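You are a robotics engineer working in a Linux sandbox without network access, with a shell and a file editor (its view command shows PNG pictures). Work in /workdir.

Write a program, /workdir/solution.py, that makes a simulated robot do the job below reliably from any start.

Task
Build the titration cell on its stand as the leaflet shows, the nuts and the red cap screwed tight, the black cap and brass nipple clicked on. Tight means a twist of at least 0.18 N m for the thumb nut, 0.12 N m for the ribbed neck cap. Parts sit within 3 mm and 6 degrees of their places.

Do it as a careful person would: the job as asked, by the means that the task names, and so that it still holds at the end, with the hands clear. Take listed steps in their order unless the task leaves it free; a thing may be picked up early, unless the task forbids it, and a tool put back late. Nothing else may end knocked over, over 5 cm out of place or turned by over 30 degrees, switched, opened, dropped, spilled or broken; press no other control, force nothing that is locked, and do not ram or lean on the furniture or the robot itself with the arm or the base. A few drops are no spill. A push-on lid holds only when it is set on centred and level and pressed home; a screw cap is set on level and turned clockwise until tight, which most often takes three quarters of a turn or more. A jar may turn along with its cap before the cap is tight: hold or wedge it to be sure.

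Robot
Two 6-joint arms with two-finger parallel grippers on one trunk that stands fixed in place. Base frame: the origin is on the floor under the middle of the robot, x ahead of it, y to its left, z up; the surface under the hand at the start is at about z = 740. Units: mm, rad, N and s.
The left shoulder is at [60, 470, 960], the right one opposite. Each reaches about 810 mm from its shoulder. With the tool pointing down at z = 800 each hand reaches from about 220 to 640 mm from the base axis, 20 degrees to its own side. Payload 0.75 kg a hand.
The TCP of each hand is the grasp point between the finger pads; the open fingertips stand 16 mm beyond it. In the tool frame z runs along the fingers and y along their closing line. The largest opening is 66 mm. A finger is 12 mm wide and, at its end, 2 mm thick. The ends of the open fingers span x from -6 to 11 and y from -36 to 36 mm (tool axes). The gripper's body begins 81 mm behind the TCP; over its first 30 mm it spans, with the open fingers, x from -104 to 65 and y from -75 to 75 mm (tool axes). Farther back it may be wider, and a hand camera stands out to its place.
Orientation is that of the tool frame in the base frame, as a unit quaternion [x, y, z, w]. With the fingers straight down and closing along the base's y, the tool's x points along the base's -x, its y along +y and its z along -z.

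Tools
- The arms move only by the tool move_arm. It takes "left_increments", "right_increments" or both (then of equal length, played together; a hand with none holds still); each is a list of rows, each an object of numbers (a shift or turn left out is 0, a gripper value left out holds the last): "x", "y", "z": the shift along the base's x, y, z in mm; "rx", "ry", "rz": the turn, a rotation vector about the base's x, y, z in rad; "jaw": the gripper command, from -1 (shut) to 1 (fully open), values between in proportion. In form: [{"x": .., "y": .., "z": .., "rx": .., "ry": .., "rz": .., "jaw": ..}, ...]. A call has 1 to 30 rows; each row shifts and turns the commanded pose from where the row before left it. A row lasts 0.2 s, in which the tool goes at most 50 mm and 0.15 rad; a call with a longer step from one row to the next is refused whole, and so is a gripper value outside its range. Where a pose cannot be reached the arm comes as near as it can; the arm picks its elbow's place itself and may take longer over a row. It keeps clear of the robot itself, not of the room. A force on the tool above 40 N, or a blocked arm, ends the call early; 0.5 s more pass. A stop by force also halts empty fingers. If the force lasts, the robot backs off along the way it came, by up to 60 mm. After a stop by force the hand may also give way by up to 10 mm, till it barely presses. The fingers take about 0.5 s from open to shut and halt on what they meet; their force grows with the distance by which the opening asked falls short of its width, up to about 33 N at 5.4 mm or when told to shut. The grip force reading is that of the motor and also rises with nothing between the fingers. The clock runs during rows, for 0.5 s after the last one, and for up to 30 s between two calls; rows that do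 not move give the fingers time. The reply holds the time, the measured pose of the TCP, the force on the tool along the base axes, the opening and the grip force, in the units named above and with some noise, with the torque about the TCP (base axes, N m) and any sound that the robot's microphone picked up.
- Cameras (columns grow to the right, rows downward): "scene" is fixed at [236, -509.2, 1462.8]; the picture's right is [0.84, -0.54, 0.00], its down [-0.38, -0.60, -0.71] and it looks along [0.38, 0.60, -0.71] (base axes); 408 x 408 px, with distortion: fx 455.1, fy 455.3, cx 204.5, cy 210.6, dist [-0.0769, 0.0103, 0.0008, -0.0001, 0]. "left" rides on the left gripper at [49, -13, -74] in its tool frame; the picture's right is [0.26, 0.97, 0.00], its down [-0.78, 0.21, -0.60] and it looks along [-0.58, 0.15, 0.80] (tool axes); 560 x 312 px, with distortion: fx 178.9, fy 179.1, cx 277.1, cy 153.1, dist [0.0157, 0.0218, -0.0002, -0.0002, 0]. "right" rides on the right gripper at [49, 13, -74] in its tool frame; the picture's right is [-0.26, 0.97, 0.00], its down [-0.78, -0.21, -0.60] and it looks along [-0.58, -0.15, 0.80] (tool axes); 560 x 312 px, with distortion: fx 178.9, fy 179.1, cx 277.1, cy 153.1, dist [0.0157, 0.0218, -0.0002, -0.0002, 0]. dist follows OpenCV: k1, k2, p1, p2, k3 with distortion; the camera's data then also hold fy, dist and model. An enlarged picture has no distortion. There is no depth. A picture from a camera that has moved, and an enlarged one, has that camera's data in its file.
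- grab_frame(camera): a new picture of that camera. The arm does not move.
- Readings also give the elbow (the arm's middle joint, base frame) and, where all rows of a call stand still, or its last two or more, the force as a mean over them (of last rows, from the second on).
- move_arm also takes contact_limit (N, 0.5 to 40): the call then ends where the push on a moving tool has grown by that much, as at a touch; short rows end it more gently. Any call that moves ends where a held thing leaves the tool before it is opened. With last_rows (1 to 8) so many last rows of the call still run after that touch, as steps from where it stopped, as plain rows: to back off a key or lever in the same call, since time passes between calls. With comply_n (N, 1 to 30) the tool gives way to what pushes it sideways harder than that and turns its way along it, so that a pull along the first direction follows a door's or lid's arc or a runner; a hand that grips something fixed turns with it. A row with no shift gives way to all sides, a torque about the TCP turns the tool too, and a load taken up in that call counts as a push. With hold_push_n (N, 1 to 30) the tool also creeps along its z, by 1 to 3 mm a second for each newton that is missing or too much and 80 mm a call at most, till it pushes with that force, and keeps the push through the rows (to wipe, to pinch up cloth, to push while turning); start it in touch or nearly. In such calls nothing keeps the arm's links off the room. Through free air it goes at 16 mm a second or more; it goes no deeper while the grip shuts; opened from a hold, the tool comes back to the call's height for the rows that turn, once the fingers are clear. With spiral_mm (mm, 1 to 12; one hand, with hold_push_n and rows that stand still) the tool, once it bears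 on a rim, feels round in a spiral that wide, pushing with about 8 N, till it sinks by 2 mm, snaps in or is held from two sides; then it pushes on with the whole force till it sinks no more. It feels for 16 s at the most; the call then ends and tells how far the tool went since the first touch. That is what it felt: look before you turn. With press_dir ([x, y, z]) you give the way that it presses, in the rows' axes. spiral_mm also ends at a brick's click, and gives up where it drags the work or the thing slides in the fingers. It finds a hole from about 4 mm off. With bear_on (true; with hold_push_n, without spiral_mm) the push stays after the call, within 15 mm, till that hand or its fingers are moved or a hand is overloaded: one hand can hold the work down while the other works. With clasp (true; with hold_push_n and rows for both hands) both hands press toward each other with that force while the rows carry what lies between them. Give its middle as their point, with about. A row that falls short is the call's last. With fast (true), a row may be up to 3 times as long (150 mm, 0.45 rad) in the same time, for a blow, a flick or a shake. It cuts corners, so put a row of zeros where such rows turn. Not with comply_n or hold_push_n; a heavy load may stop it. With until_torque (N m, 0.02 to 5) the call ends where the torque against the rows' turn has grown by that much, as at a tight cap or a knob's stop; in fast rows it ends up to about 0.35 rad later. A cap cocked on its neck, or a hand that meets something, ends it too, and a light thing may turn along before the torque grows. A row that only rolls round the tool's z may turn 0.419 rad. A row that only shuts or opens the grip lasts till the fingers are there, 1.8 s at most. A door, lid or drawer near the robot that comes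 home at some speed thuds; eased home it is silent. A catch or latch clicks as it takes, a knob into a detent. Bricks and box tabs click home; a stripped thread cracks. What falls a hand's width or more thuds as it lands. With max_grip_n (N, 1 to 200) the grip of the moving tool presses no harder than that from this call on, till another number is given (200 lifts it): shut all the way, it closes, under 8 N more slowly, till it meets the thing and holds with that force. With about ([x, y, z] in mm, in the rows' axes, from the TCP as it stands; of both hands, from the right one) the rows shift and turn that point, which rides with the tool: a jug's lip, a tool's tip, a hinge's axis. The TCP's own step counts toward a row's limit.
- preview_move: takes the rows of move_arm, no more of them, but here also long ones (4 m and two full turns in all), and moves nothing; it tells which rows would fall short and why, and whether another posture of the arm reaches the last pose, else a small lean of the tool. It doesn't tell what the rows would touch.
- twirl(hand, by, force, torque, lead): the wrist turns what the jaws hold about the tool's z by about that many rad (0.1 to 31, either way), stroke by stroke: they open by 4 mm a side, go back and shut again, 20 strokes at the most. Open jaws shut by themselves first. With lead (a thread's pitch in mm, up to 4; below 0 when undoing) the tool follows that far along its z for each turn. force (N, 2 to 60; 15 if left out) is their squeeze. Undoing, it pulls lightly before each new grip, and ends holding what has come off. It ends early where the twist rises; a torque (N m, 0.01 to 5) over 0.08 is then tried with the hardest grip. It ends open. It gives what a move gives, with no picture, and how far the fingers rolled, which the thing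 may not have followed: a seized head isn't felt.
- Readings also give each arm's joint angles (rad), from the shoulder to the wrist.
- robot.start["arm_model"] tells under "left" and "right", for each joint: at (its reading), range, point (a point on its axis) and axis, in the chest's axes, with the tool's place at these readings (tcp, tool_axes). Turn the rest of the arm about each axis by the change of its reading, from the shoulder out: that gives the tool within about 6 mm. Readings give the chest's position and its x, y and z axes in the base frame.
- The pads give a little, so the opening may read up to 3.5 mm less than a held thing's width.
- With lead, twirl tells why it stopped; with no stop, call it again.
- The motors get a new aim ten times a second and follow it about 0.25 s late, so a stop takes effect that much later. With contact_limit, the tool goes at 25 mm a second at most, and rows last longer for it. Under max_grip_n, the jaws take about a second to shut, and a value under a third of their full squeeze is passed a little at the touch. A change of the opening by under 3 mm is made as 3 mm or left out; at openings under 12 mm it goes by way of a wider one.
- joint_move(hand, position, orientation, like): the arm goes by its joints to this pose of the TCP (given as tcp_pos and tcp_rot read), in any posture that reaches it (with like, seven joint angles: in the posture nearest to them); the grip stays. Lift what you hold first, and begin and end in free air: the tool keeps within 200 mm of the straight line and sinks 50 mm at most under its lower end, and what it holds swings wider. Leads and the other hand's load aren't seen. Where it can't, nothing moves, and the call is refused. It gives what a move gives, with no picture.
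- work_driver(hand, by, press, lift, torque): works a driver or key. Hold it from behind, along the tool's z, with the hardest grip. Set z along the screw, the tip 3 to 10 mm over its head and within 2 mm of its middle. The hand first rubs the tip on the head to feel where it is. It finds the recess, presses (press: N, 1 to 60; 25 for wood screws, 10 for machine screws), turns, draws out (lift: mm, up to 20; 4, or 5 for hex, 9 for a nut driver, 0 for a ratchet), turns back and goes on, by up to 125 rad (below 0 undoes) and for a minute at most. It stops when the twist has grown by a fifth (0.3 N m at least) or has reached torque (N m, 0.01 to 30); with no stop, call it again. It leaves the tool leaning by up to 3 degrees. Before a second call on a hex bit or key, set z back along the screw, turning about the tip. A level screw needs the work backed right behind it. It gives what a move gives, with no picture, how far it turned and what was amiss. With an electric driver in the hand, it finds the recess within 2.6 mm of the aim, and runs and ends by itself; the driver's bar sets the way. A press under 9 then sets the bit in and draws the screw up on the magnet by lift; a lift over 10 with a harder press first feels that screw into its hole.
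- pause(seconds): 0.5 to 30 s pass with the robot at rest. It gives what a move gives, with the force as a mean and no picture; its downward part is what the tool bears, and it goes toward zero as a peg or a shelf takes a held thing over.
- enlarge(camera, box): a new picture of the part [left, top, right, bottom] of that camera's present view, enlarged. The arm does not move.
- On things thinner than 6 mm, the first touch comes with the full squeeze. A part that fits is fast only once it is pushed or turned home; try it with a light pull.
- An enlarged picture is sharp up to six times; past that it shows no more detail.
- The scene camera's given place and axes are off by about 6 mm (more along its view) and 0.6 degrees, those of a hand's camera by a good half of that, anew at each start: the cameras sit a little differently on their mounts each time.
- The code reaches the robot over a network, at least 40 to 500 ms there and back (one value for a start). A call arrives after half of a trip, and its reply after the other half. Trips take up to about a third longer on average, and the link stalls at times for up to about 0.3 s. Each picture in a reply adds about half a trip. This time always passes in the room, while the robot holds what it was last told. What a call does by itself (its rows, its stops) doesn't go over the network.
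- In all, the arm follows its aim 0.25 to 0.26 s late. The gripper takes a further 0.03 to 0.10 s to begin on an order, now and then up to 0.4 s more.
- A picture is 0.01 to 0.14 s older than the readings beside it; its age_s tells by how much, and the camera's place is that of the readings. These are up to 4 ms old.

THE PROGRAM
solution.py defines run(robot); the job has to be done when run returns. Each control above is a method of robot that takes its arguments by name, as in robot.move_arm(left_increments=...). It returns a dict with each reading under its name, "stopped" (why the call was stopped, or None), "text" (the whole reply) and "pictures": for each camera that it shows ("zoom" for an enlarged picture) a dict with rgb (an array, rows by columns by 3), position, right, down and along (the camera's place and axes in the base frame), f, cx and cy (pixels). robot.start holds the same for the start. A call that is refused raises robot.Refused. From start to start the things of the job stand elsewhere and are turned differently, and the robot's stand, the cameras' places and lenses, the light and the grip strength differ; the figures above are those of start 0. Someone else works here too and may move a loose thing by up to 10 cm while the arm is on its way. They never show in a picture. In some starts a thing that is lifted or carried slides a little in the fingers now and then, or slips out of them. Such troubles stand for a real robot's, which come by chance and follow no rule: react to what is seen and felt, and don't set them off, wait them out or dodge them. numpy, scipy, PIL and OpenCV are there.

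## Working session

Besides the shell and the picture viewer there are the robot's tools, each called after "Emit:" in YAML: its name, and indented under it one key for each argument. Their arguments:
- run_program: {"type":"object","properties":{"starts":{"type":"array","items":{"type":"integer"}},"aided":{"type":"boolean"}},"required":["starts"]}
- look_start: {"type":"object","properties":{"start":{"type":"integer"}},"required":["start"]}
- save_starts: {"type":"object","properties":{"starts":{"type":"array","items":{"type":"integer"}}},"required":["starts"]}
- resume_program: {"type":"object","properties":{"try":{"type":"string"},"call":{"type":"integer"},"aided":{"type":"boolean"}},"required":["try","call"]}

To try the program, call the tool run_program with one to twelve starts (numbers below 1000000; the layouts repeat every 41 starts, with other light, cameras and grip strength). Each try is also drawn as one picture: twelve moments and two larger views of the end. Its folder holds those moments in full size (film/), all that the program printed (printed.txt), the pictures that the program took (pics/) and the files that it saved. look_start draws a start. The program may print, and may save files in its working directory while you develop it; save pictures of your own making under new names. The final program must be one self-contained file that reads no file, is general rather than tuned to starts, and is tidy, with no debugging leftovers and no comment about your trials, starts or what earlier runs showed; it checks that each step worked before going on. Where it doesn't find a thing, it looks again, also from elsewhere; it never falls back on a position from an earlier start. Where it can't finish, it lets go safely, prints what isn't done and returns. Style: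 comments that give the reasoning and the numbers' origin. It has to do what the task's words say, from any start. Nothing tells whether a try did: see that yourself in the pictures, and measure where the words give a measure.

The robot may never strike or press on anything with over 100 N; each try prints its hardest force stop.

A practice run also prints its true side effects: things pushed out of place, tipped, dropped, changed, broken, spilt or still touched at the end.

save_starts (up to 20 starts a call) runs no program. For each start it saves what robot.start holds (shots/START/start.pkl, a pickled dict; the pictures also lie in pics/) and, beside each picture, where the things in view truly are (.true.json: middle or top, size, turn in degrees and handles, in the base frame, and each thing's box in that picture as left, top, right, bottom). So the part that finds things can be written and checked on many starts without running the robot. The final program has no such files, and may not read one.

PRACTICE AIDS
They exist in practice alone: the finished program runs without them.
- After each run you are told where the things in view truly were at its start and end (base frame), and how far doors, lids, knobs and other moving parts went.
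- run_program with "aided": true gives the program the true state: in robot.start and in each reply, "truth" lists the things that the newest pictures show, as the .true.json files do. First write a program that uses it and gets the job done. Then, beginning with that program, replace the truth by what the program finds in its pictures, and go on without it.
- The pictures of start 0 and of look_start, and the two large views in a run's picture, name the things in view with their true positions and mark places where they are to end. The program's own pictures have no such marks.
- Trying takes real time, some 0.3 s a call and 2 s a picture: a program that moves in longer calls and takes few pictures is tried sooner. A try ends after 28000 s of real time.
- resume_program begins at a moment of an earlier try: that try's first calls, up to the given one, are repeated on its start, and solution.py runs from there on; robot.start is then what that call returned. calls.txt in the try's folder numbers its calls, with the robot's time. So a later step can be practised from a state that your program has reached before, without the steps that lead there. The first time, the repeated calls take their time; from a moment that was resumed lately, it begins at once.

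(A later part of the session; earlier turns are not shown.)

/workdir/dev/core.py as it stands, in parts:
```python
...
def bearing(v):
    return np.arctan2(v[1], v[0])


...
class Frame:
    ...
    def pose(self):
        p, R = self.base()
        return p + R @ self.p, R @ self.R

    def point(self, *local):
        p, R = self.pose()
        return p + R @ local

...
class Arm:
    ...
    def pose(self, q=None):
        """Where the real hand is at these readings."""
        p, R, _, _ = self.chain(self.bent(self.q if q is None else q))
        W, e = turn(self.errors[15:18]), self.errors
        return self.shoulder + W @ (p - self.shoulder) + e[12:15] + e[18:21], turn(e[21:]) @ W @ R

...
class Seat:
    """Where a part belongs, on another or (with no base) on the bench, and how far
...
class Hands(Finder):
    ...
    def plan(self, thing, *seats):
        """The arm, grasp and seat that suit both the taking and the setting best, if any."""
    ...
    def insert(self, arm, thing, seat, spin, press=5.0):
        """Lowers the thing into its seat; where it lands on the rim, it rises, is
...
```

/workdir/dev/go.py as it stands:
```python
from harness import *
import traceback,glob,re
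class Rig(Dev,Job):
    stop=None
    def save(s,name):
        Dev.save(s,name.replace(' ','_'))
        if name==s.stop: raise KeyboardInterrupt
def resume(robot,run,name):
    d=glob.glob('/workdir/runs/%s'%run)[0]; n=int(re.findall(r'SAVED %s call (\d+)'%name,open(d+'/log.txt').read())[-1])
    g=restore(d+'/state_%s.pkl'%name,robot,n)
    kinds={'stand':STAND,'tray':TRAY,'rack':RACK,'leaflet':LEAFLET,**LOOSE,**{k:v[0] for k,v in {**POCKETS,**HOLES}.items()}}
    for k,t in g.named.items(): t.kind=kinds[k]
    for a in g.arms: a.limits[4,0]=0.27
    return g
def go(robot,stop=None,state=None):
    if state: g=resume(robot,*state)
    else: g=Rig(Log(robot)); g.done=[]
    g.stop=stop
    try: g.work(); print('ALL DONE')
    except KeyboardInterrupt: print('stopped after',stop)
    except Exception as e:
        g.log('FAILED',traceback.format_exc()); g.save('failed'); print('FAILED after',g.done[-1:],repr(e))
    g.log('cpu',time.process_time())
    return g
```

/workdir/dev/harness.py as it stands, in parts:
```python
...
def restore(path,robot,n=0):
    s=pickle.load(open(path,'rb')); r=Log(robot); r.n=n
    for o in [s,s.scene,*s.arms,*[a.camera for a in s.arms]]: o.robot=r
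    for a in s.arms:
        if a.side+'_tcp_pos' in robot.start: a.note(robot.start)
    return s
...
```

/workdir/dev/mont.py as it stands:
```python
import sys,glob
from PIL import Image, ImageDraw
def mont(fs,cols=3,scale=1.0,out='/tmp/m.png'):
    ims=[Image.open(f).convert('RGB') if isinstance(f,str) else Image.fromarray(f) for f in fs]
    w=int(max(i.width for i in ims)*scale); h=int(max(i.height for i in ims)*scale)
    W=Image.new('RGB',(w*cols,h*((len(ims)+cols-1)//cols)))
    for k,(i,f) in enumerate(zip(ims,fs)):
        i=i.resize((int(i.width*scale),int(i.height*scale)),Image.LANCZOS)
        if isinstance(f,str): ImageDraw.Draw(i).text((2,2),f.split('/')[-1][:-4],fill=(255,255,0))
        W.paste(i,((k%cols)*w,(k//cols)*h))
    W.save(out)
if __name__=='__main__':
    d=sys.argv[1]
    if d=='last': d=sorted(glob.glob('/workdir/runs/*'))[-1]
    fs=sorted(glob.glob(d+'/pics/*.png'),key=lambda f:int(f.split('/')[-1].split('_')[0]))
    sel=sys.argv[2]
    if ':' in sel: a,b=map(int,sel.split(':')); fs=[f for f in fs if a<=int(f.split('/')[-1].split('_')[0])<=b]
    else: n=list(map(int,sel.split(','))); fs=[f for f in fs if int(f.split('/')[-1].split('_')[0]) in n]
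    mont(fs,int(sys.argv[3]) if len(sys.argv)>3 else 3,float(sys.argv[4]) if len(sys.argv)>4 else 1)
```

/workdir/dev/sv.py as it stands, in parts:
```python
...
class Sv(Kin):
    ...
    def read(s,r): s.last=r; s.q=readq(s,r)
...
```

```bash
cd /workdir && cat dev/fits.py; python3 - <<'E'
import cv2,glob,numpy as np
fs=[glob.glob('runs/043_start9/fits/0963_*')[0],glob.glob('runs/043_start9/fits/0985_*')[0],glob.glob('runs/043_start12/fits/0963_*')[0],glob.glob('runs/043_start12/fits/0986_*')[0]]
im=[cv2.imread(f) for f in fs]
cv2.imwrite('/tmp/m.png',np.vstack([np.hstack(im[:2]),np.hstack(im[2:])]))
E
awk '/SAVED black_cap_over/{f=1} f' runs/043_start12/log.txt | head -45 | cut -c1-150 | grep -v sink
```

```text
import sys,glob
from mont import mont
d=sys.argv[1]
d=sorted(glob.glob('/workdir/runs/*'))[-1] if d=='last' else sorted(glob.glob('/workdir/runs/%s*'%d))[0]
fs=sorted(glob.glob(d+'/fits/*.jpg')); key=lambda f:int(f.split('/')[-1].split('_')[0])
sel=sys.argv[2]
if ':' in sel: a,b=map(int,sel.split(':')); fs=[f for f in fs if a<=key(f)<=b]
else: n=list(map(int,sel.split(','))); fs=[f for f in fs if key(f) in n]
import cv2
mont([cv2.imread(f)[...,::-1] for f in fs[:int(sys.argv[5]) if len(sys.argv)>5 else 16]],int(sys.argv[3]) if len(sys.argv)>3 else 3,float(sys.argv[4]) if len(sys.argv)>4 else .7)
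952 SAVED black_cap_over call 952
956    lower 7.5 4.2 [-0.2  0.4 -3.2] [ 3.9 -5.5  0.6]
957    lower 2.2 2.1 [ 0.2  0.1 -0.1] [ 5.7 -8.8  2. ]
958    lower 0.1 2.2 [ 0.4 -0.   2.1] [ 4.3 -6.2  1.8]
959    lower -1.9 1.7 [ 0.5 -1.   3.6] [ 2.3 -2.5 10.6]
962.262 right black cap 0.69 0.69 0.00 [114  49   0] d [ 0.6  0.2 -0.4] [-0.1  0.1 -0. ] 0.21s
963.263 left black cap 0.68 0.74 0.75 [179  82  48] d [-0.2  0.   0.3] [ 0.1 -0.3  0. ] 0.22s
963 SEATED black cap [-0.4 -0.2  1.4] 0.02
967.264 right black cap 0.67 [186] d [ 0.6 -0.1  0.3] [-0. -0.  0.] 0.09s
974    bear 2 [-0.6  0.3  1.1] [4.3 6.  2. ] 0.00
975    bear 6 [-1.2 -0.3 -0.2] [4.5 5.3 3.2] 0.00
976    bear 10 [-1.6 -1.  -0.2] [3.1 3.7 3.1] 0.00
977    bear 14 [-2.7 -0.8 -0.6] [3.2 2.4 3.6] 0.00
978    bear 18 [-2.9 -1.1 -1.2] [1.5 1.9 4.5] 0.00
979    bear 22 [-3.2 -2.3 -1.5] [ 0.3 -0.6  8.2] 0.00
980    bear 26 [-3.4 -2.5 -1.8] [ 0.6  0.9 11.2] 0.00
981    bear 30 [-3.6 -2.7 -2. ] [ 2.4  3.6 15.2] 0.00
982 TEXT heard: snap
982    bear 34 [-5.  -3.2 -2.4] [-1.3 -2.5 21.7] 0.00
986.265 right black cap 0.66 0.68 0.74 [186  83  41] d [-0.7 -0.5 -1. ] [ 0.1 -0.1 -0. ] 0.21s
986 SEATED black cap [-0.1  0.2  0.1] 0.22
986 SAVED black_cap call 986
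986 plan bead tube 10.66 ('right', 35)
988.266 right bead tube 0.57 [183] d [ 0.4 -0.   0.1] [ 0.2 -0.1  0.1] 0.07s
990.267 right bead tube 0.64 [195] d [-0.1 -0.2  0.4] [ 0.1  0.  -0. ] 0.13s
997 grasped bead tube 19.40 21 [-0.4  0.7  0.5] [ 9.6  5.5 -0.3]
998 lifted 19.40 [-0.5 -1.1 -2.4]
1002.268 left generator 0.74 0.00 0.70 0.64 [83  0 29  2] d [ 0.1 -0.2  0.5] [ 0.   0.  -0.1] 0.28s
1002.269 left bead tube 0.68 [102] d [-1.2  0.4  0.4] [-0.7 -0.3 -0. ] 0.08s
1003.270 right generator 0.71 0.70 0.72 0.78 [81 17 59  7] d [-0.1  0.2  0. ] [-0.   0.   0.1] 0.32s
1003.271 right bead tube 0.67 [162] d [ 0.4 -0.6 -0.3] [0.6 0.5 0. ] 0.08s
1003 SAVED bead_tube_over call 1003
```

View /tmp/m.png

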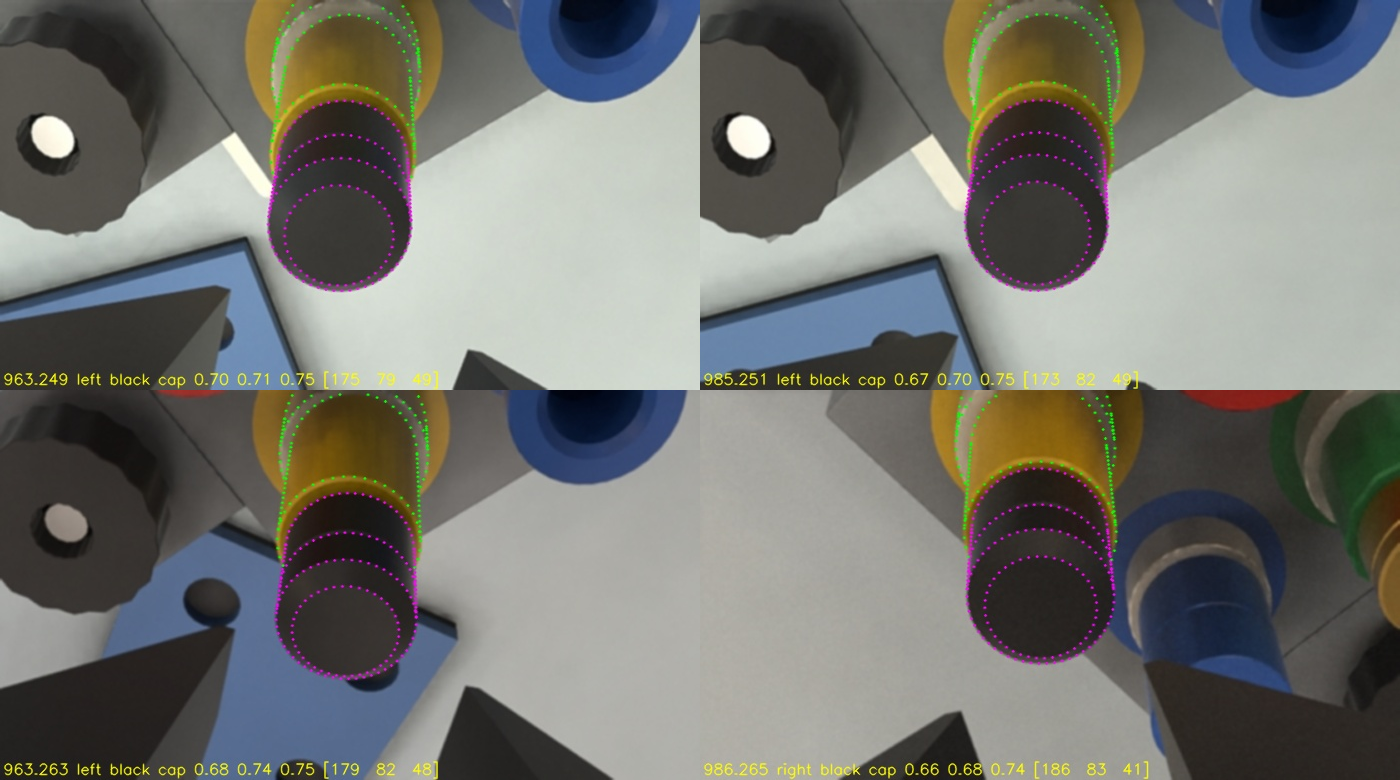

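```bash
cd /workdir && awk '/1031 AGAIN black cap/{f=1} f' runs/043_start9/log.txt | head -60 | cut -c1-150 | grep -v sink; cd dev; python3 fits.py 043_start9 1048:1062 2 0.9 4
```

```text
1031 AGAIN black cap
1031 plan black cap 10.23 ('left', 10)
1033.256 left black cap 0.68 [173] d [-0.1  0.1 -0. ] [ 0. -0.  0.] 0.09s
1035.257 left black cap 0.71 [179] d [-0.2  0.1 -0.3] [-0.1 -0.  -0. ] 0.10s
1043 grasped black cap 14.80 15.90 [0.1 0.4 0.2] [-4.5  5.8  0. ]
1044 lifted 14.80 [-1.4  1.4 -2.5]
1048.258 right indicator 0.26 0.00 0.00 0.00 [72  0  0  0] d [-0.5 -0.2 -0.3] [-0.  0. -0.] 0.24s
1049.259 left indicator 0.30 0.66 0.73 0.73 [ 76  39 113  22] d [ 0.1 -0.1 -0.1] [-0.  -0.   0.1] 0.36s
1049.260 left black cap 0.69 [97] d [ 0.3 -0.5 -0.4] [-0.3  0.1  0. ] 0.08s
1049 SAVED black_cap_over call 1049
1053    lower 9.5 9.3 [-0.2  0.1 -0.2] [0.  0.4 1.5]
1054    lower 7.3 5.5 [-0.   0.4 -1.7] [ 5.8 -8.2  0.2]
1055    lower 3.5 3.7 [0.6 0.2 0.1] [0.  1.  0.1]
1056    lower 1.5 1.7 [0.6 0.4 0.1] [-3.4  4.5  1.3]
1057    lower -0.5 1.7 [0.7 0.3 2.1] [-1.4  1.5  4. ]
1058    lower -2.5 1.7 [ 0.9 -0.6  4.1] [ 1.2 -0.5  6.1]
1061.261 right black cap 0.68 0.71 0.00 [117  50   0] d [ 0.8  0.6 -0.1] [ 0.1  0.3 -0.1] 0.24s
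1062.262 left black cap 0.70 0.72 0.75 [178  81  51] d [ 1.  -0.6  0.6] [ 0.  -0.4 -0. ] 0.34s
1062 SEATED black cap [-0.3 -0.4  1.4] 0.16
1066.263 left black cap 0.65 [175] d [-0.1  0.4  0.2] [ 0. -0.  0.] 0.09s
1077    bear 2 [-0.2 -0.   0.6] [ 2.6 -4.1 -0.2] 0.00
1078    bear 6 [-1.4  0.7  0.3] [-0.2  1.   2.1] 0.00
1079    bear 10 [-1.7  1.2  0.2] [ 5.9 -6.9  7.9] 0.00
1080    bear 14 [-2.   1.7  0.2] [-0.3 -0.2  6.5] 0.00
1081    bear 18 [-2.2  1.9  0.1] [ 3.5 -4.1 10.3] 0.00
1082    bear 22 [-3.   2.   0.3] [ 0.2  2.2 10.6] 0.00
1083    bear 26 [-3.4  2.3  0.2] [ 0.6  1.7 13.8] 0.00
1084    bear 30 [-3.5  2.5 -0.2] [ 2.7  0.4 17.8] 0.00
1085    bear 34 [-4.1  3.  -0.3] [ 0.3  2.2 18.8] 0.00
1086    bear 38 [-4.4  3.2 -0.3] [ 1.1  0.3 23.7] 0.00
1087    bear 42 [-4.5  3.1 -0.3] [ 1.3 -1.1 27.2] 0.00
1088    bear 46 [-4.9  3.6 -0.3] [ 1.2 -0.1 28.1] 0.00
1092.264 left black cap 0.72 0.63 0.68 [178  80  43] d [-1.4 -0.2  0.5] [ 0.1 -0.1  0. ] 0.22s
1092 SEATED black cap [-0.1  0.1  1.9] 0.25
1094.265 left black cap 0.70 [175] d [0.3 0.1 0.2] [-0.  0. -0.] 0.10s
1101    bear 2 [-0.   0.4  0. ] [ 1.8 -2.1  1.2] 0.00
1102    bear 6 [-0.5  0.5 -0. ] [ 5.5 -5.2  3.9] 0.00
1103    bear 10 [-1.7  1.4 -0. ] [ 3.4 -3.4  3.4] 0.00
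1104    bear 14 [-2.1  1.3 -0.1] [-0.2  1.4  4.7] 0.00
1105    bear 18 [-2.4  1.4 -0. ] [ 2.8 -1.7  8. ] 0.00
1106    bear 22 [-3.   1.7 -0.1] [-0.6  3.3  8.5] 0.00
1107    bear 26 [-3.1  2.1 -0.3] [ 0.   3.5 13.5] 0.00
```

View /tmp/m.png

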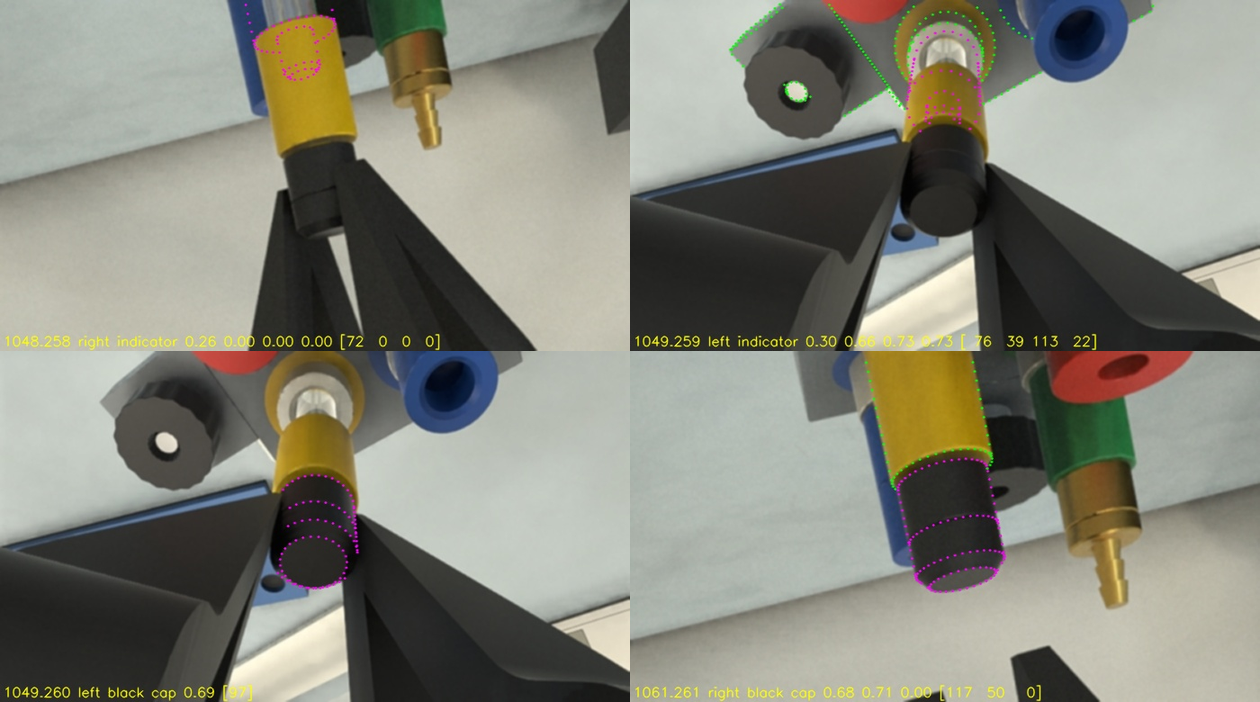

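```bash
cd /workdir && cat > dev/off.py <<'E'
from go import *
class Null:
    start={}
def load(run,name):
    os.chdir('/tmp')
    d=glob.glob('/workdir/runs/%s'%run)[0]
    g=restore(d+'/state_%s.pkl'%name,Null())
    kinds={'stand':STAND,'tray':TRAY,'rack':RACK,'leaflet':LEAFLET,**LOOSE,**{k:v[0] for k,v in {**POCKETS,**HOLES}.items()}}
    for k,t in g.named.items(): t.kind=kinds[k]
    g.log=lambda *a:print(*map(fmt,a))
    return g
E
cat dev/kin.py | sed -n 1,200p | grep -n "class Log" -A22; cat > /tmp/a.py <<'E'
import sys; sys.path.insert(0,'/workdir/dev')
from off import *
for st in (2,3,5,7,8,9,11,12):
    g=load('043_start%d'%st,'red_cap'); t=g.named
    print(st,'stand',t['stand'].p,bearing(t['stand'].R[:,0])/DEG,'tray',t['tray'].p,bearing(t['tray'].R[:,0])/DEG)
    g.log=lambda *a:print('  ',*map(fmt,a[2:]),end='')
    for c in PORTS:
        print(c,end='')
        for o in ('first','second','third'): g.plan(t[o+' sleeve'],Seat(t['head'],(*PORTS[c],14),12.5))
        print()
E
time python3 /tmp/a.py
```

```text
38:class Log:
39-    def __init__(s,robot):
40-        s.r=robot; s.start=robot.start; s.Refused=robot.Refused; s.n=0; s.f=open('log.pkl','wb'); s.note={}
41-        s.dump('start',{},robot.start)
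42-    def dump(s,name,k,r):
43-        d={a:b for a,b in r.items() if a not in('pictures',)}
44-        d['pictures']={c:{a:b for a,b in p.items() if a!='rgb'} for c,p in r.get('pictures',{}).items()}
45-        pickle.dump((s.n,name,k,d,dict(s.note)),s.f); s.f.flush()
46-    def __getattr__(s,name):
47-        def f(**k):
48-            s.n+=1
49-            r=getattr(s.r,name)(**k); s.dump(name,k,r); return r
50-        return f
51-def load(d):
52-    f=open(d+'/log.pkl','rb'); o=[]
53-    while True:
54-        try: o.append(pickle.load(f))
55-        except EOFError: return o
56-class Arm(Kin):
57-    def __init__(s,robot,side):
58-        super().__init__(side,robot.start); s.r=robot; s.qc=s.q0.copy(); s.last=robot.start
59-    def rows(s,qs):
60-        out=[]; p0,R0=s.fk(s.qc)Traceback (most recent call last):
  File "/tmp/a.py", line 4, in <module>
    g=load('043_start%d'%st,'red_cap'); t=g.named
  File "/workdir/dev/off.py", line 7, in load
    g=restore(d+'/state_%s.pkl'%name,Null())
  File "/workdir/dev/harness.py", line 24, in restore
    s=pickle.load(open(path,'rb')); r=Log(robot); r.n=n
                                      ~~~^^^^^^^
  File "/workdir/dev/kin.py", line 40, in __init__
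    s.r=robot; s.start=robot.start; s.Refused=robot.Refused; s.n=0; s.f=open('log.pkl','wb'); s.note={}
                                              ^^^^^^^^^^^^^
AttributeError: 'Null' object has no attribute 'Refused'

real	0m1.040s
user	0m1.114s
sys	0m0.086s
```

```bash
cd /workdir && sed -i 's/    start={}/    start={}; Refused=OSError/' dev/off.py && time python3 /tmp/a.py
```

```text
2 stand [397.9 100.5 740. ] -78.35838089427547 tray [ 460.1 -174.1  740. ] -63.37276040031685
green   5.82 ('left', 28)   4.23 ('right', 42)   4.22 ('right', 42)
yellow   5.31 ('left', 28)   -20.00 ('right', 28)   -20 None
blue   6.01 ('left', 28)   4.98 ('right', 42)   4.97 ('right', 42)
3 stand [401.9 103.7 740. ] -86.80183357046731 tray [ 473.9 -163.3  740. ] -53.90332921237056
green   5.40 ('left', 28)   -0.09 ('right', 28)   -0.09 ('right', 28)
yellow   5.00 ('left', 35)   -12.89 ('right', 57)   -12.76 ('right', 57)
blue   5.57 ('left', 28)   4.75 ('right', 42)   4.75 ('right', 42)
5 stand [377.7  84.4 740. ] -87.71272889026035 tray [ 484.6 -150.   740. ] -87.00337955433281
green   5.48 ('right', 28)   5.43 ('right', 28)   5.29 ('right', 28)
yellow   4.75 ('left', 28)   3.94 ('left', 42)   0.78 ('right', 20)
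blue   5.46 ('right', 35)   5.40 ('right', 35)   5.30 ('right', 35)
7 stand [387.9   3.3 740. ] -85.48907523903655 tray [ 508.6 -194.4  740. ] -92.49848316138488
green   6.98 ('right', 10)   6.98 ('right', 10)   6.98 ('right', 10)
yellow   6.89 ('right', 10)   6.89 ('right', 10)   6.89 ('right', 10)
blue   6.76 ('right', 20)   6.43 ('right', 20)   6.23 ('right', 20)
8 stand [407.5 100.1 740. ] -100.68436478509135 tray [ 463.3 -190.5  740. ] -68.27664543135857
green   5.41 ('left', 35)   -0.16 ('right', 28)   -0.17 ('right', 28)
yellow   4.42 ('left', 42)   -19.14 ('right', 42)   -19.15 ('right', 42)
blue   5.72 ('left', 35)   4.02 ('right', 50)   4.00 ('right', 50)
9 stand [397.1  34.4 740. ] -94.86060513152336 tray [ 485.4 -188.7  740. ] -111.91198669060356
green   6.64 ('right', 20)   6.27 ('right', 20)   6.06 ('right', 20)
yellow   6.03 ('right', 20)   5.66 ('right', 20)   5.45 ('right', 20)
blue   5.88 ('right', 28)   5.82 ('right', 28)   5.66 ('right', 28)
11 stand [401.7  93.6 740. ] -97.47518677735862 tray [ 433.7 -176.2  740. ] -63.63825678754642
green   5.89 ('left', 28)   4.67 ('right', 35)   4.66 ('right', 35)
yellow   4.83 ('left', 35)   3.58 ('left', 42)   -18.96 ('right', 35)
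blue   6.30 ('left', 28)   4.57 ('right', 35)   4.56 ('right', 35)
12 stand [366.1   8.4 740. ] -96.89132150748247 tray [ 490.6 -184.   740. ] -67.55204914371005
green   7.02 ('right', 10)   7.12 ('right', 10)   7.12 ('right', 10)
yellow   6.60 ('right', 10)   6.71 ('right', 10)   6.71 ('right', 10)
blue   6.46 ('right', 10)   6.56 ('right', 10)   6.56 ('right', 10)
real	0m52.743s
user	0m52.683s
sys	0m0.103s
```

```bash
cd /workdir && awk '/SAVED cup call/{f=1} f' runs/043_start6/log.txt | head -32 | cut -c1-150; cd dev; python3 fits.py 043_start6 228:246 3 0.65 6
```

```text
227 SAVED cup call 227
227 plan stir bar 0.49 ('right', 50)
231.114 right stir bar 0.73 [53] d [ 0.4 -3.7 -0.2] [ 0.8 -0.3 -0.9] 0.07s
233.115 right stir bar 0.59 [57] d [-0.2  0.9 -0.6] [0. 0. 0.] 0.06s
234    sink 12.0 [-0.9 -0.9  0.4] [-3.5 -2.5  1.7]
235    sink 7.0 [-0.9 -0.1 -0.2] [-3.4 -1.6  2.7]
236    sink 3.0 [-0.   0.3  0. ] [-3.1 -2.   2.3]
239 grasped stir bar 0.00 8.90 [-1.8 -1.8 -1. ] [-0.3  0.1  2.6]
240 LOST stir bar the fingers missed it
243.116 right tray 0.79 0.66 0.64 0.66 [160  45  46  46] d [-0.1  0.7 -0.7] [-0.   0.1  0.7] 0.23s
243 plan stir bar 0.35 ('right', 50)
245.117 right stir bar 0.14 [54] d [ 2.3  5.4 -0.1] [-0.1  0.   1. ] 0.16s
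245 LOST stir bar it is not where it was
247.118 right tray 0.79 0.69 0.68 0.66 [160  45  46  46] d [ 0.1  0.2 -0.6] [-0.  0.  0.] 0.38s
247 plan stir bar 0.33 ('right', 50)
249.119 right stir bar 0.15 [54] d [4.6 3.6 0. ] [ 0.1 -0.   0.8] 0.08s
249 LOST stir bar it is not where it was
251.120 right tray 0.79 0.67 0.65 0.69 [160  45  46  46] d [ 0.   0.3 -0.3] [-0.  0. -0.] 0.27s
251 plan stir bar 0.31 ('right', 50)
253.121 right stir bar 0.19 [54] d [4.8 3.7 0.1] [-0.1  0.1  0.9] 0.06s
253 LOST stir bar it is not where it was
255.122 right tray 0.79 0.70 0.68 0.66 [160  45  46  46] d [ 0.1 -0.2 -0.2] [-0.  0.  0.] 0.26s
255 plan stir bar 0.29 ('right', 50)
257.123 right stir bar 0.19 [56] d [ 0.6  7.1 -0.2] [-0.  -0.1  1.2] 0.06s
257 LOST stir bar it is not where it was
259.124 right tray 0.79 0.69 0.66 0.67 [160  45  46  46] d [ 0.   0.1 -0.1] [-0.  0.  0.] 0.31s
259 FAILED Traceback (most recent call last):
  File "/workdir/dev/go.py", line 19, in go
    try: g.work(); print('ALL DONE')
         ~~~~~~^^
  File "/workdir/dev/core.py", line 1897, in work
    self.persist(self.named[name], seat, lambda: do(self.named[name], seat, *more))
```

View /tmp/m.png

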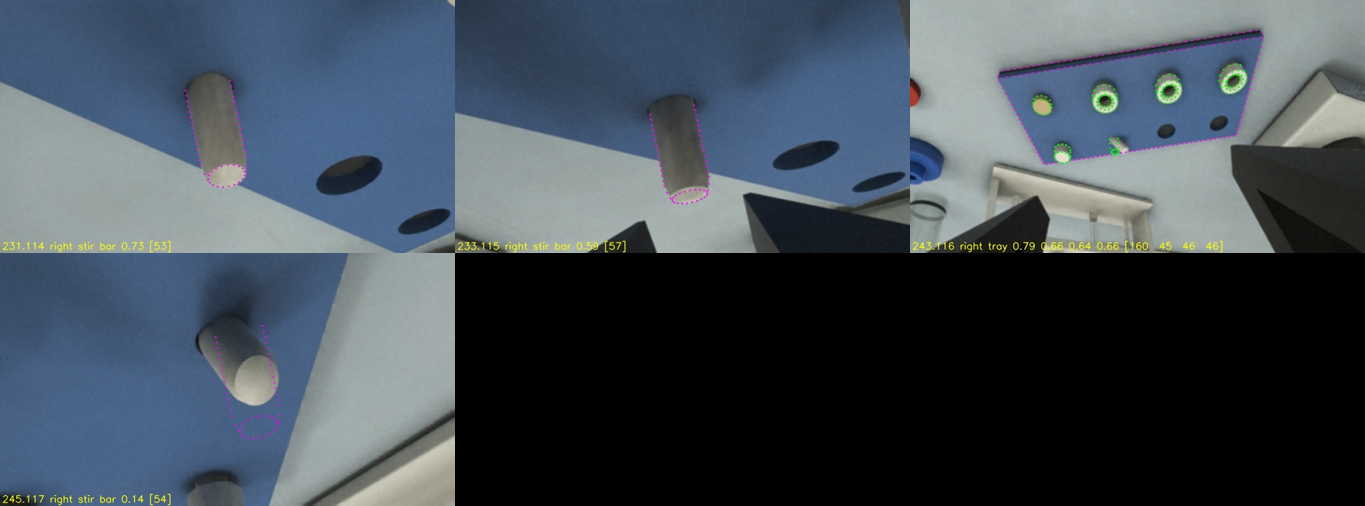

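```bash
cd /workdir && cat > /tmp/a.py <<'E'
import sys; sys.path.insert(0,'/workdir/dev')
from off import *
for st in (2,3,5,7,8,9,11,12):
    g=load('043_start%d'%st,'stir_bar'); t=g.named
    L=[l for l in open('/workdir/runs/043_start%d/log.txt'%st) if 'bar at' in l][0]
    v=np.array(L.split('[')[1].split(']')[0].split(),float)
    S=t['stand'].R; c=t['cup'].pose()
    print(st,L.split()[3],'before',(c[1]@v)@S,'after',(t['stir bar'].point(0,0,12.5)-c[0])@S, 'cup off',(c[0]-t['stand'].p)@S)
E
python3 /tmp/a.py; awk '/SAVED cup call/{f=1} f' runs/043_start8/log.txt | awk '/SAVED stir_bar call/{exit} 1' | cut -c1-150 | tail -32; cd dev;  python3 fits.py 043_start3 255:266 2 0.9 6
```

```text
2 36 before [ 0.  -0.8 42.7] after [1.8 1.2 7.5] cup off [ 0.5  0.3 39.9]
3 36 before [-0.  -0.4 43.2] after [ 1.4 -1.2  7.5] cup off [ 0.8  0.2 39.8]
5 36 before [ 0.  -0.3 43.3] after [ 4.3 -0.1  7.5] cup off [ 0.7  0.5 40. ]
7 36 before [-1.2  0.3 45.5] after [-3.5 -0.2  7.5] cup off [ 0.2  0.4 39.9]
8 44 before [-0.4  1.  50.9] after [-0.  -0.   7.5] cup off [ 0.2  0.3 39.9]
9 36 before [ 0.7  0.2 44.7] after [-2.2  1.4  7.5] cup off [ 0.2  0.9 39.8]
11 36 before [ 1.  -0.4 44.1] after [3.8 1.1 7.5] cup off [-0.2  0.3 39.9]
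12 36 before [-0.9 -0.3 44.4] after [-0.5 -1.1  7.5] cup off [-0.2  0.4 39.8]
268 plan stir bar -19.02 ('right', 62)
271.125 right stir bar 0.57 [79] d [0.6 0.5 0.2] [ 0.   0.  -0.1] 0.05s
273.126 right stir bar 0.56 [85] d [ 0.2 -0.2  0.1] [0.  0.1 0.1] 0.05s
274    sink 12.0 [-0.5 -0.3  0.8] [-1.8 -1.4  2. ]
275    sink 7.0 [ 2.4  0.4 -0.2] [-5.5 -4.5  1.7]
276    sink 3.0 [1.5 1.1 0.3] [3.1 1.6 0.6]
279 grasped stir bar 7.30 8.90 [-0.3  0.2 -0.7] [-1.1 -2.6  3.9]
280 lifted 7.00 [ 5.9  6.1 -2.6]
285.127 left cup 0.58 0.70 [203  93] d [-0.5  0.3  0.2] [ 0.   0.1 -0. ] 0.15s
285.128 left stir bar 0.67 [51] d [0.  1.8 0.9] [-0.6  0.1  0.7] 0.05s
286.129 right cup 0.54 0.71 [211  85] d [-0.2  0.5 -0.4] [-0.  -0.  -0.1] 0.17s
286.130 right stir bar 0.52 [24] d [-0.4  0.6  0.5] [-0.8  0.1 -0.8] 0.04s
287    sink 28.0 [-0.7 -0.2  2.1] [ 6.8  9.6 -0.2]
288    sink 20.0 [-0.2  0.   2.7] [-1.3 -1.4  0.5]
289    sink 10.0 [0.8 0.7 3.1] [0.4 2.8 2.3]
290    sink 4.0 [0.3 0.9 1.6] [-2.4 -2.2  3.3]
291    sink 0.0 [-0.4  2.   5.4] [0.  0.7 5.3]
292    sink 14.0 [ 0.3 -1.5 -3.7] [ 3.4  5.2 -0.9]
293    sink 7.0 [ 0.9 -0.8  1.7] [ 7.3  8.6 -1.1]
294    sink 3.0 [-0.3  1.1  2.9] [1.  0.6 3.4]
295    sink 0.0 [-0.5  1.7  2.6] [1.4 3.1 5.7]
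296    sink 14.0 [-0.4 -1.  -7.2] [-0.8  1.1 -3. ]
297    sink 7.0 [ 1.5 -0.4  2.4] [ 6.5  8.1 -0.9]
298    sink 3.0 [0.4 2.  1.4] [1.5 3.  5.1]
299    sink 0.0 [-0.   2.4  4. ] [-4.1 -5.9  7.2]
300    sink 14.0 [-0.8 -0.  -3.7] [ 0.9  3.1 -2.1]
301    sink 7.0 [-0.7 -1.4  0.1] [ 5.8  9.5 -0.5]
302    sink 3.0 [ 0.4 -1.7 -3. ] [-6.3 -8.   3.8]
303    sink 0.0 [ 1.   0.2 -0.6] [-6.3 -8.8  1.3]
303 bar at 44 [ 0.6  0.9 50.9] [-6.3 -8.8  1.3]
309.131 right stir bar 0.34 0.61 [ 40 581] d [-20.7   4.2   0.1] [ 0.1 -0.1 -7.5] 0.16s
309 SEATED bar [0.  0.  7.5] -0.00
```

View /tmp/m.png

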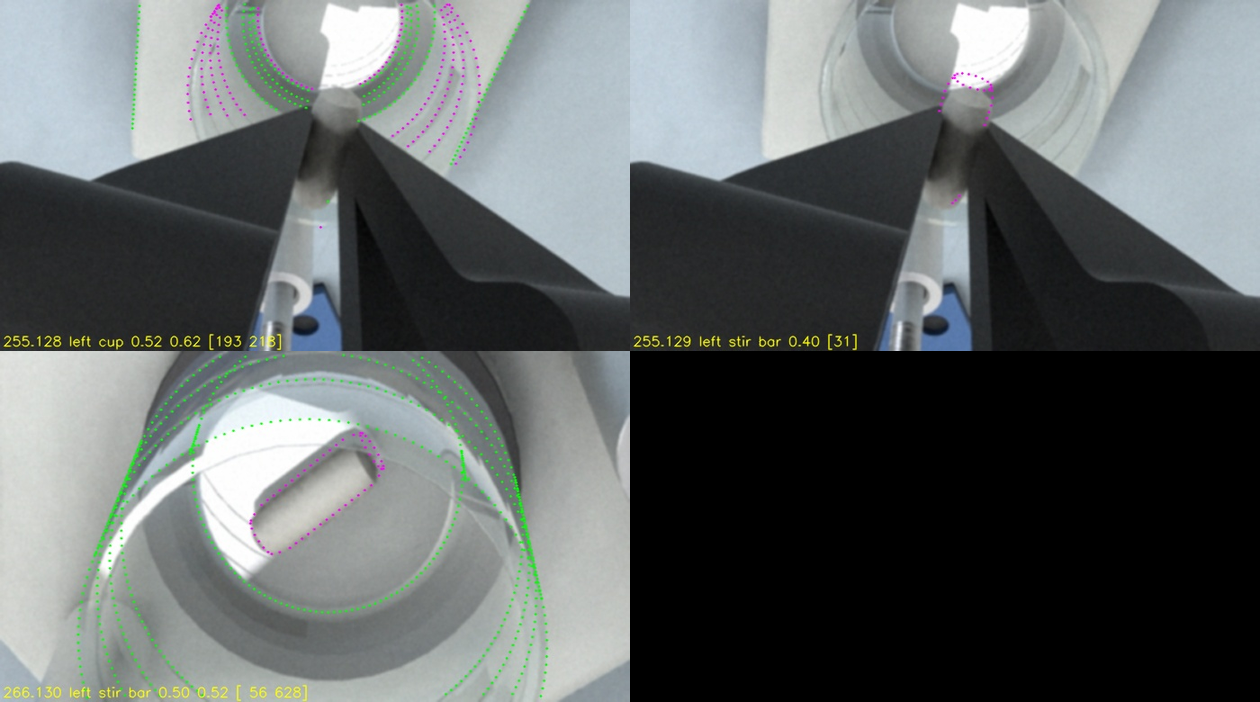

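```bash
cd /workdir && ls shots | tr '\n' ' '; python3 - <<'E'
import json,glob
j=json.load(open(glob.glob('shots/0/pics/*scene.true.json')[0]))
for t in (j if isinstance(j,list) else j.get('things',j)): print(t)
E
ls runs/043_start3/pics | sed -n 95,125p | tr '\n' ' '
```

```text
0 1 10 11 12 13 14 15 16 17 18 19 2 3 4 5 6 7 8 9 {'name': 'cell stand', 'centre': [466.0, 80.0, 813.0], 'size': [150.0, 130.0, 147.0], 'yaw': -92.0, 'tilt': 0, 'foot_top_z': [740.0, 887.0], 'box': [98, 176, 187, 281]}
{'name': 'cell cup', 'centre': [625.0, 138.0, 777.0], 'size': [66.0, 66.0, 75.0], 'yaw': -81.0, 'tilt': 0, 'foot_top_z': [740.0, 815.0], 'box': [177, 166, 208, 208]}
{'name': 'cell gasket', 'centre': [417.0, 219.0, 745.0], 'size': [75.0, 75.0, 10.0], 'yaw': -93.0, 'tilt': 0, 'foot_top_z': [740.0, 750.0], 'box': [77, 199, 112, 226]}
{'name': 'cell head', 'centre': [359.0, 355.0, 754.0], 'size': [142.0, 74.0, 28.0], 'yaw': -86.0, 'tilt': 0, 'foot_top_z': [740.0, 768.0], 'box': [38, 171, 70, 206]}
{'name': 'spacer', 'centre': [514.0, -58.0, 784.0], 'size': [18.0, 18.0, 80.0], 'yaw': -90.0, 'tilt': 0, 'foot_top_z': [744.0, 823.0], 'box': [192, 249, 201, 282]}
{'name': 'spacer', 'centre': [514.0, -113.0, 784.0], 'size': [18.0, 18.0, 80.0], 'yaw': -90.0, 'tilt': 0, 'foot_top_z': [744.0, 823.0], 'box': [208, 270, 218, 302]}
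{'name': 'small stir bar', 'centre': [514.0, -168.0, 756.0], 'size': [9.0, 9.0, 25.0], 'yaw': -90.0, 'tilt': 0, 'foot_top_z': [744.0, 769.0], 'box': [227, 312, 233, 321]}
{'name': 'joint sleeve', 'centre': [459.0, -58.0, 754.0], 'size': [21.0, 21.0, 21.0], 'yaw': -90.0, 'tilt': 0, 'foot_top_z': [744.0, 765.0], 'box': [166, 281, 177, 294]}
{'name': 'joint sleeve', 'centre': [459.0, -113.0, 754.0], 'size': [21.0, 21.0, 21.0], 'yaw': -90.0, 'tilt': 0, 'foot_top_z': [744.0, 765.0], 'box': [181, 302, 193, 316]}
{'name': 'joint sleeve', 'centre': [459.0, -168.0, 754.0], 'size': [21.0, 21.0, 21.0], 'yaw': -90.0, 'tilt': 0, 'foot_top_z': [744.0, 765.0], 'box': [198, 324, 210, 338]}
{'name': 'septum plug', 'centre': [459.0, -223.0, 751.0], 'size': [15.0, 15.0, 15.0], 'yaw': -90.0, 'tilt': 0, 'foot_top_z': [744.0, 759.0], 'box': [217, 352, 227, 362]}
{'name': 'generator electrode', 'centre': [653.0, -80.0, 806.0], 'size': [19.0, 19.0, 101.0], 'yaw': -90.0, 'tilt': 0, 'foot_top_z': [756.0, 857.0], 'box': [259, 214, 272, 254]}
{'name': 'indicator electrode', 'centre': [653.0, -180.0, 810.0], 'size': [18.0, 18.0, 104.0], 'yaw': -90.0, 'tilt': 0, 'foot_top_z': [758.0, 862.0], 'box': [291, 250, 308, 288]}
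{'name': 'gas inlet', 'centre': [653.0, -30.0, 807.0], 'size': [18.0, 18.0, 102.0], 'yaw': -90.0, 'tilt': 0, 'foot_top_z': [756.0, 858.0], 'box': [246, 200, 255, 238]}
{'name': 'bead tube', 'centre': [653.0, -130.0, 848.0], 'size': [21.0, 21.0, 59.0], 'yaw': -90.0, 'tilt': 0, 'foot_top_z': [819.0, 878.0], 'box': [277, 223, 291, 248]}
{'name': 'vent stopper', 'centre': [514.0, -223.0, 754.0], 'size': [16.0, 16.0, 21.0], 'yaw': -90.0, 'tilt': 0, 'foot_top_z': [744.0, 765.0], 'box': [244, 334, 253, 346]}
1051_zoom.json 1051_zoom.png 1059_zoom.json 1059_zoom.png 1060_zoom.json 1060_zoom.png 1072_zoom.json 1072_zoom.png 1073_zoom.json 1073_zoom.png 1076_zoom.json 1076_zoom.png 1087_zoom.json 1087_zoom.png 1089_zoom.json 1089_zoom.png 1112_zoom.json 1112_zoom.png 1114_zoom.json 1114_zoom.png 1134_zoom.json 1134_zoom.png 1136_zoom.json 1136_zoom.png 1138_zoom.json 1138_zoom.png 1148_zoom.json 1148_zoom.png 1149_zoom.json 1149_zoom.png 1158_zoom.json 
```

```bash
cd /workdir && cat > /tmp/a.py <<'E'
import cv2,glob,numpy as np,re
ims=[]
for st in (3,5,7,11):
    L=open('runs/043_start%d/log.txt'%st).read()
    ns=sorted({int(n) for n in re.findall(r'^(\d+)\.\d+ \w+ stir bar',L,re.M)})
    print(st,ns)
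    row=[]
    for n in (ns[1],ns[3],ns[-4],ns[-3],ns[-1]):
        f=glob.glob('runs/043_start%d/fits/%04d_*'%(st,n))[-1]
        im=cv2.imread(f); row.append(cv2.resize(im[:,150:550],None,fx=.85,fy=.85))
    ims.append(np.hstack(row))
cv2.imwrite('/tmp/m.png',np.vstack(ims))
E
python3 /tmp/a.py
```

```text
3 [212, 214, 225, 237, 241, 243, 254, 255, 266]
5 [216, 218, 229, 240, 245, 247, 258, 259, 270]
7 [276, 278, 289, 299, 301, 303, 313, 314, 333]
11 [205, 207, 220, 232, 236, 238, 250, 251, 262]
```

View /tmp/m.png

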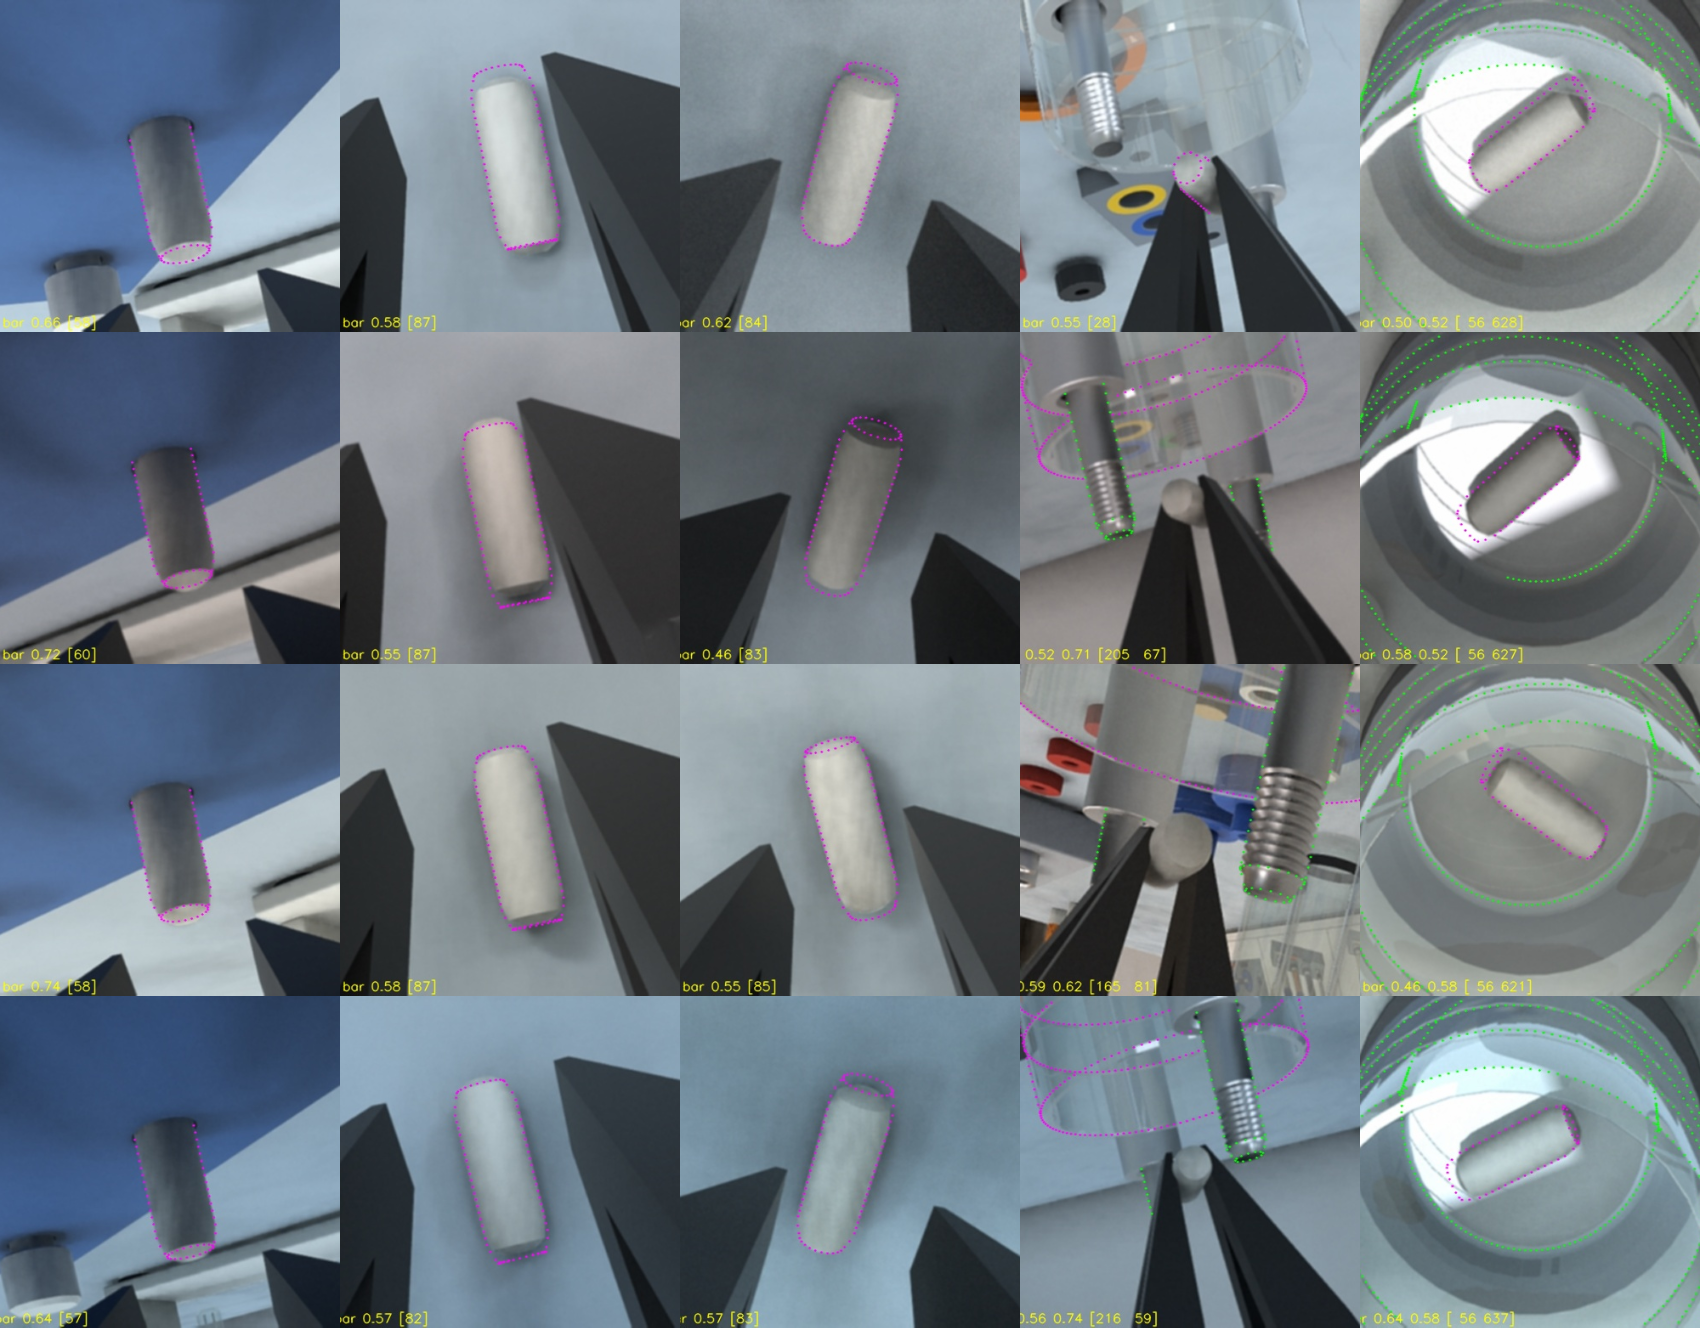

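```bash
cd /workdir && ls runs/043_start7/pics | grep png | sort -n | awk '$0+0>270 && $0+0<340' | tr '\n' ' '; cat > /tmp/a.py <<'E'
import cv2,glob,numpy as np,re
ims=[cv2.imread('runs/043_start%d/pics/%d_zoom.png'%a) for a in ((7,299),(3,237),(11,207),(5,245))]
ims=[cv2.resize(i[30:290,190:370],None,fx=2.4,fy=2.4,interpolation=cv2.INTER_CUBIC) for i in ims]
ims=[cv2.normalize(i,None,0,255,cv2.NORM_MINMAX) for i in ims]
cv2.imwrite('/tmp/m.png',np.hstack(ims))
E
python3 /tmp/a.py; ls dev
```

```text
273_zoom.png 274_zoom.png 279_zoom.png 281_zoom.png 293_zoom.png 294_zoom.png 309_zoom.png 310_zoom.png 317_zoom.png 319_zoom.png 331_zoom.png __pycache__
aid.py
build.py
core.py
dims.py
fitdims.py
fits.py
go.py
harness.py
kin.py
live.py
mont.py
off.py
offl.py
parts.py
rec.py
sm.py
sm.sh
sub.py
sur.py
sv.py
vis.py[ WARN:0@0.011] global loadsave.cpp:275 findDecoder imread_('runs/043_start7/pics/299_zoom.png'): can't open/read file: check file path/integrity
[ WARN:0@0.011] global loadsave.cpp:275 findDecoder imread_('runs/043_start3/pics/237_zoom.png'): can't open/read file: check file path/integrity
[ WARN:0@0.019] global loadsave.cpp:275 findDecoder imread_('runs/043_start5/pics/245_zoom.png'): can't open/read file: check file path/integrity
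Traceback (most recent call last):
  File "/tmp/a.py", line 3, in <module>
    ims=[cv2.resize(i[30:290,190:370],None,fx=2.4,fy=2.4,interpolation=cv2.INTER_CUBIC) for i in ims]
                    ~^^^^^^^^^^^^^^^^
TypeError: 'NoneType' object is not subscriptable
```

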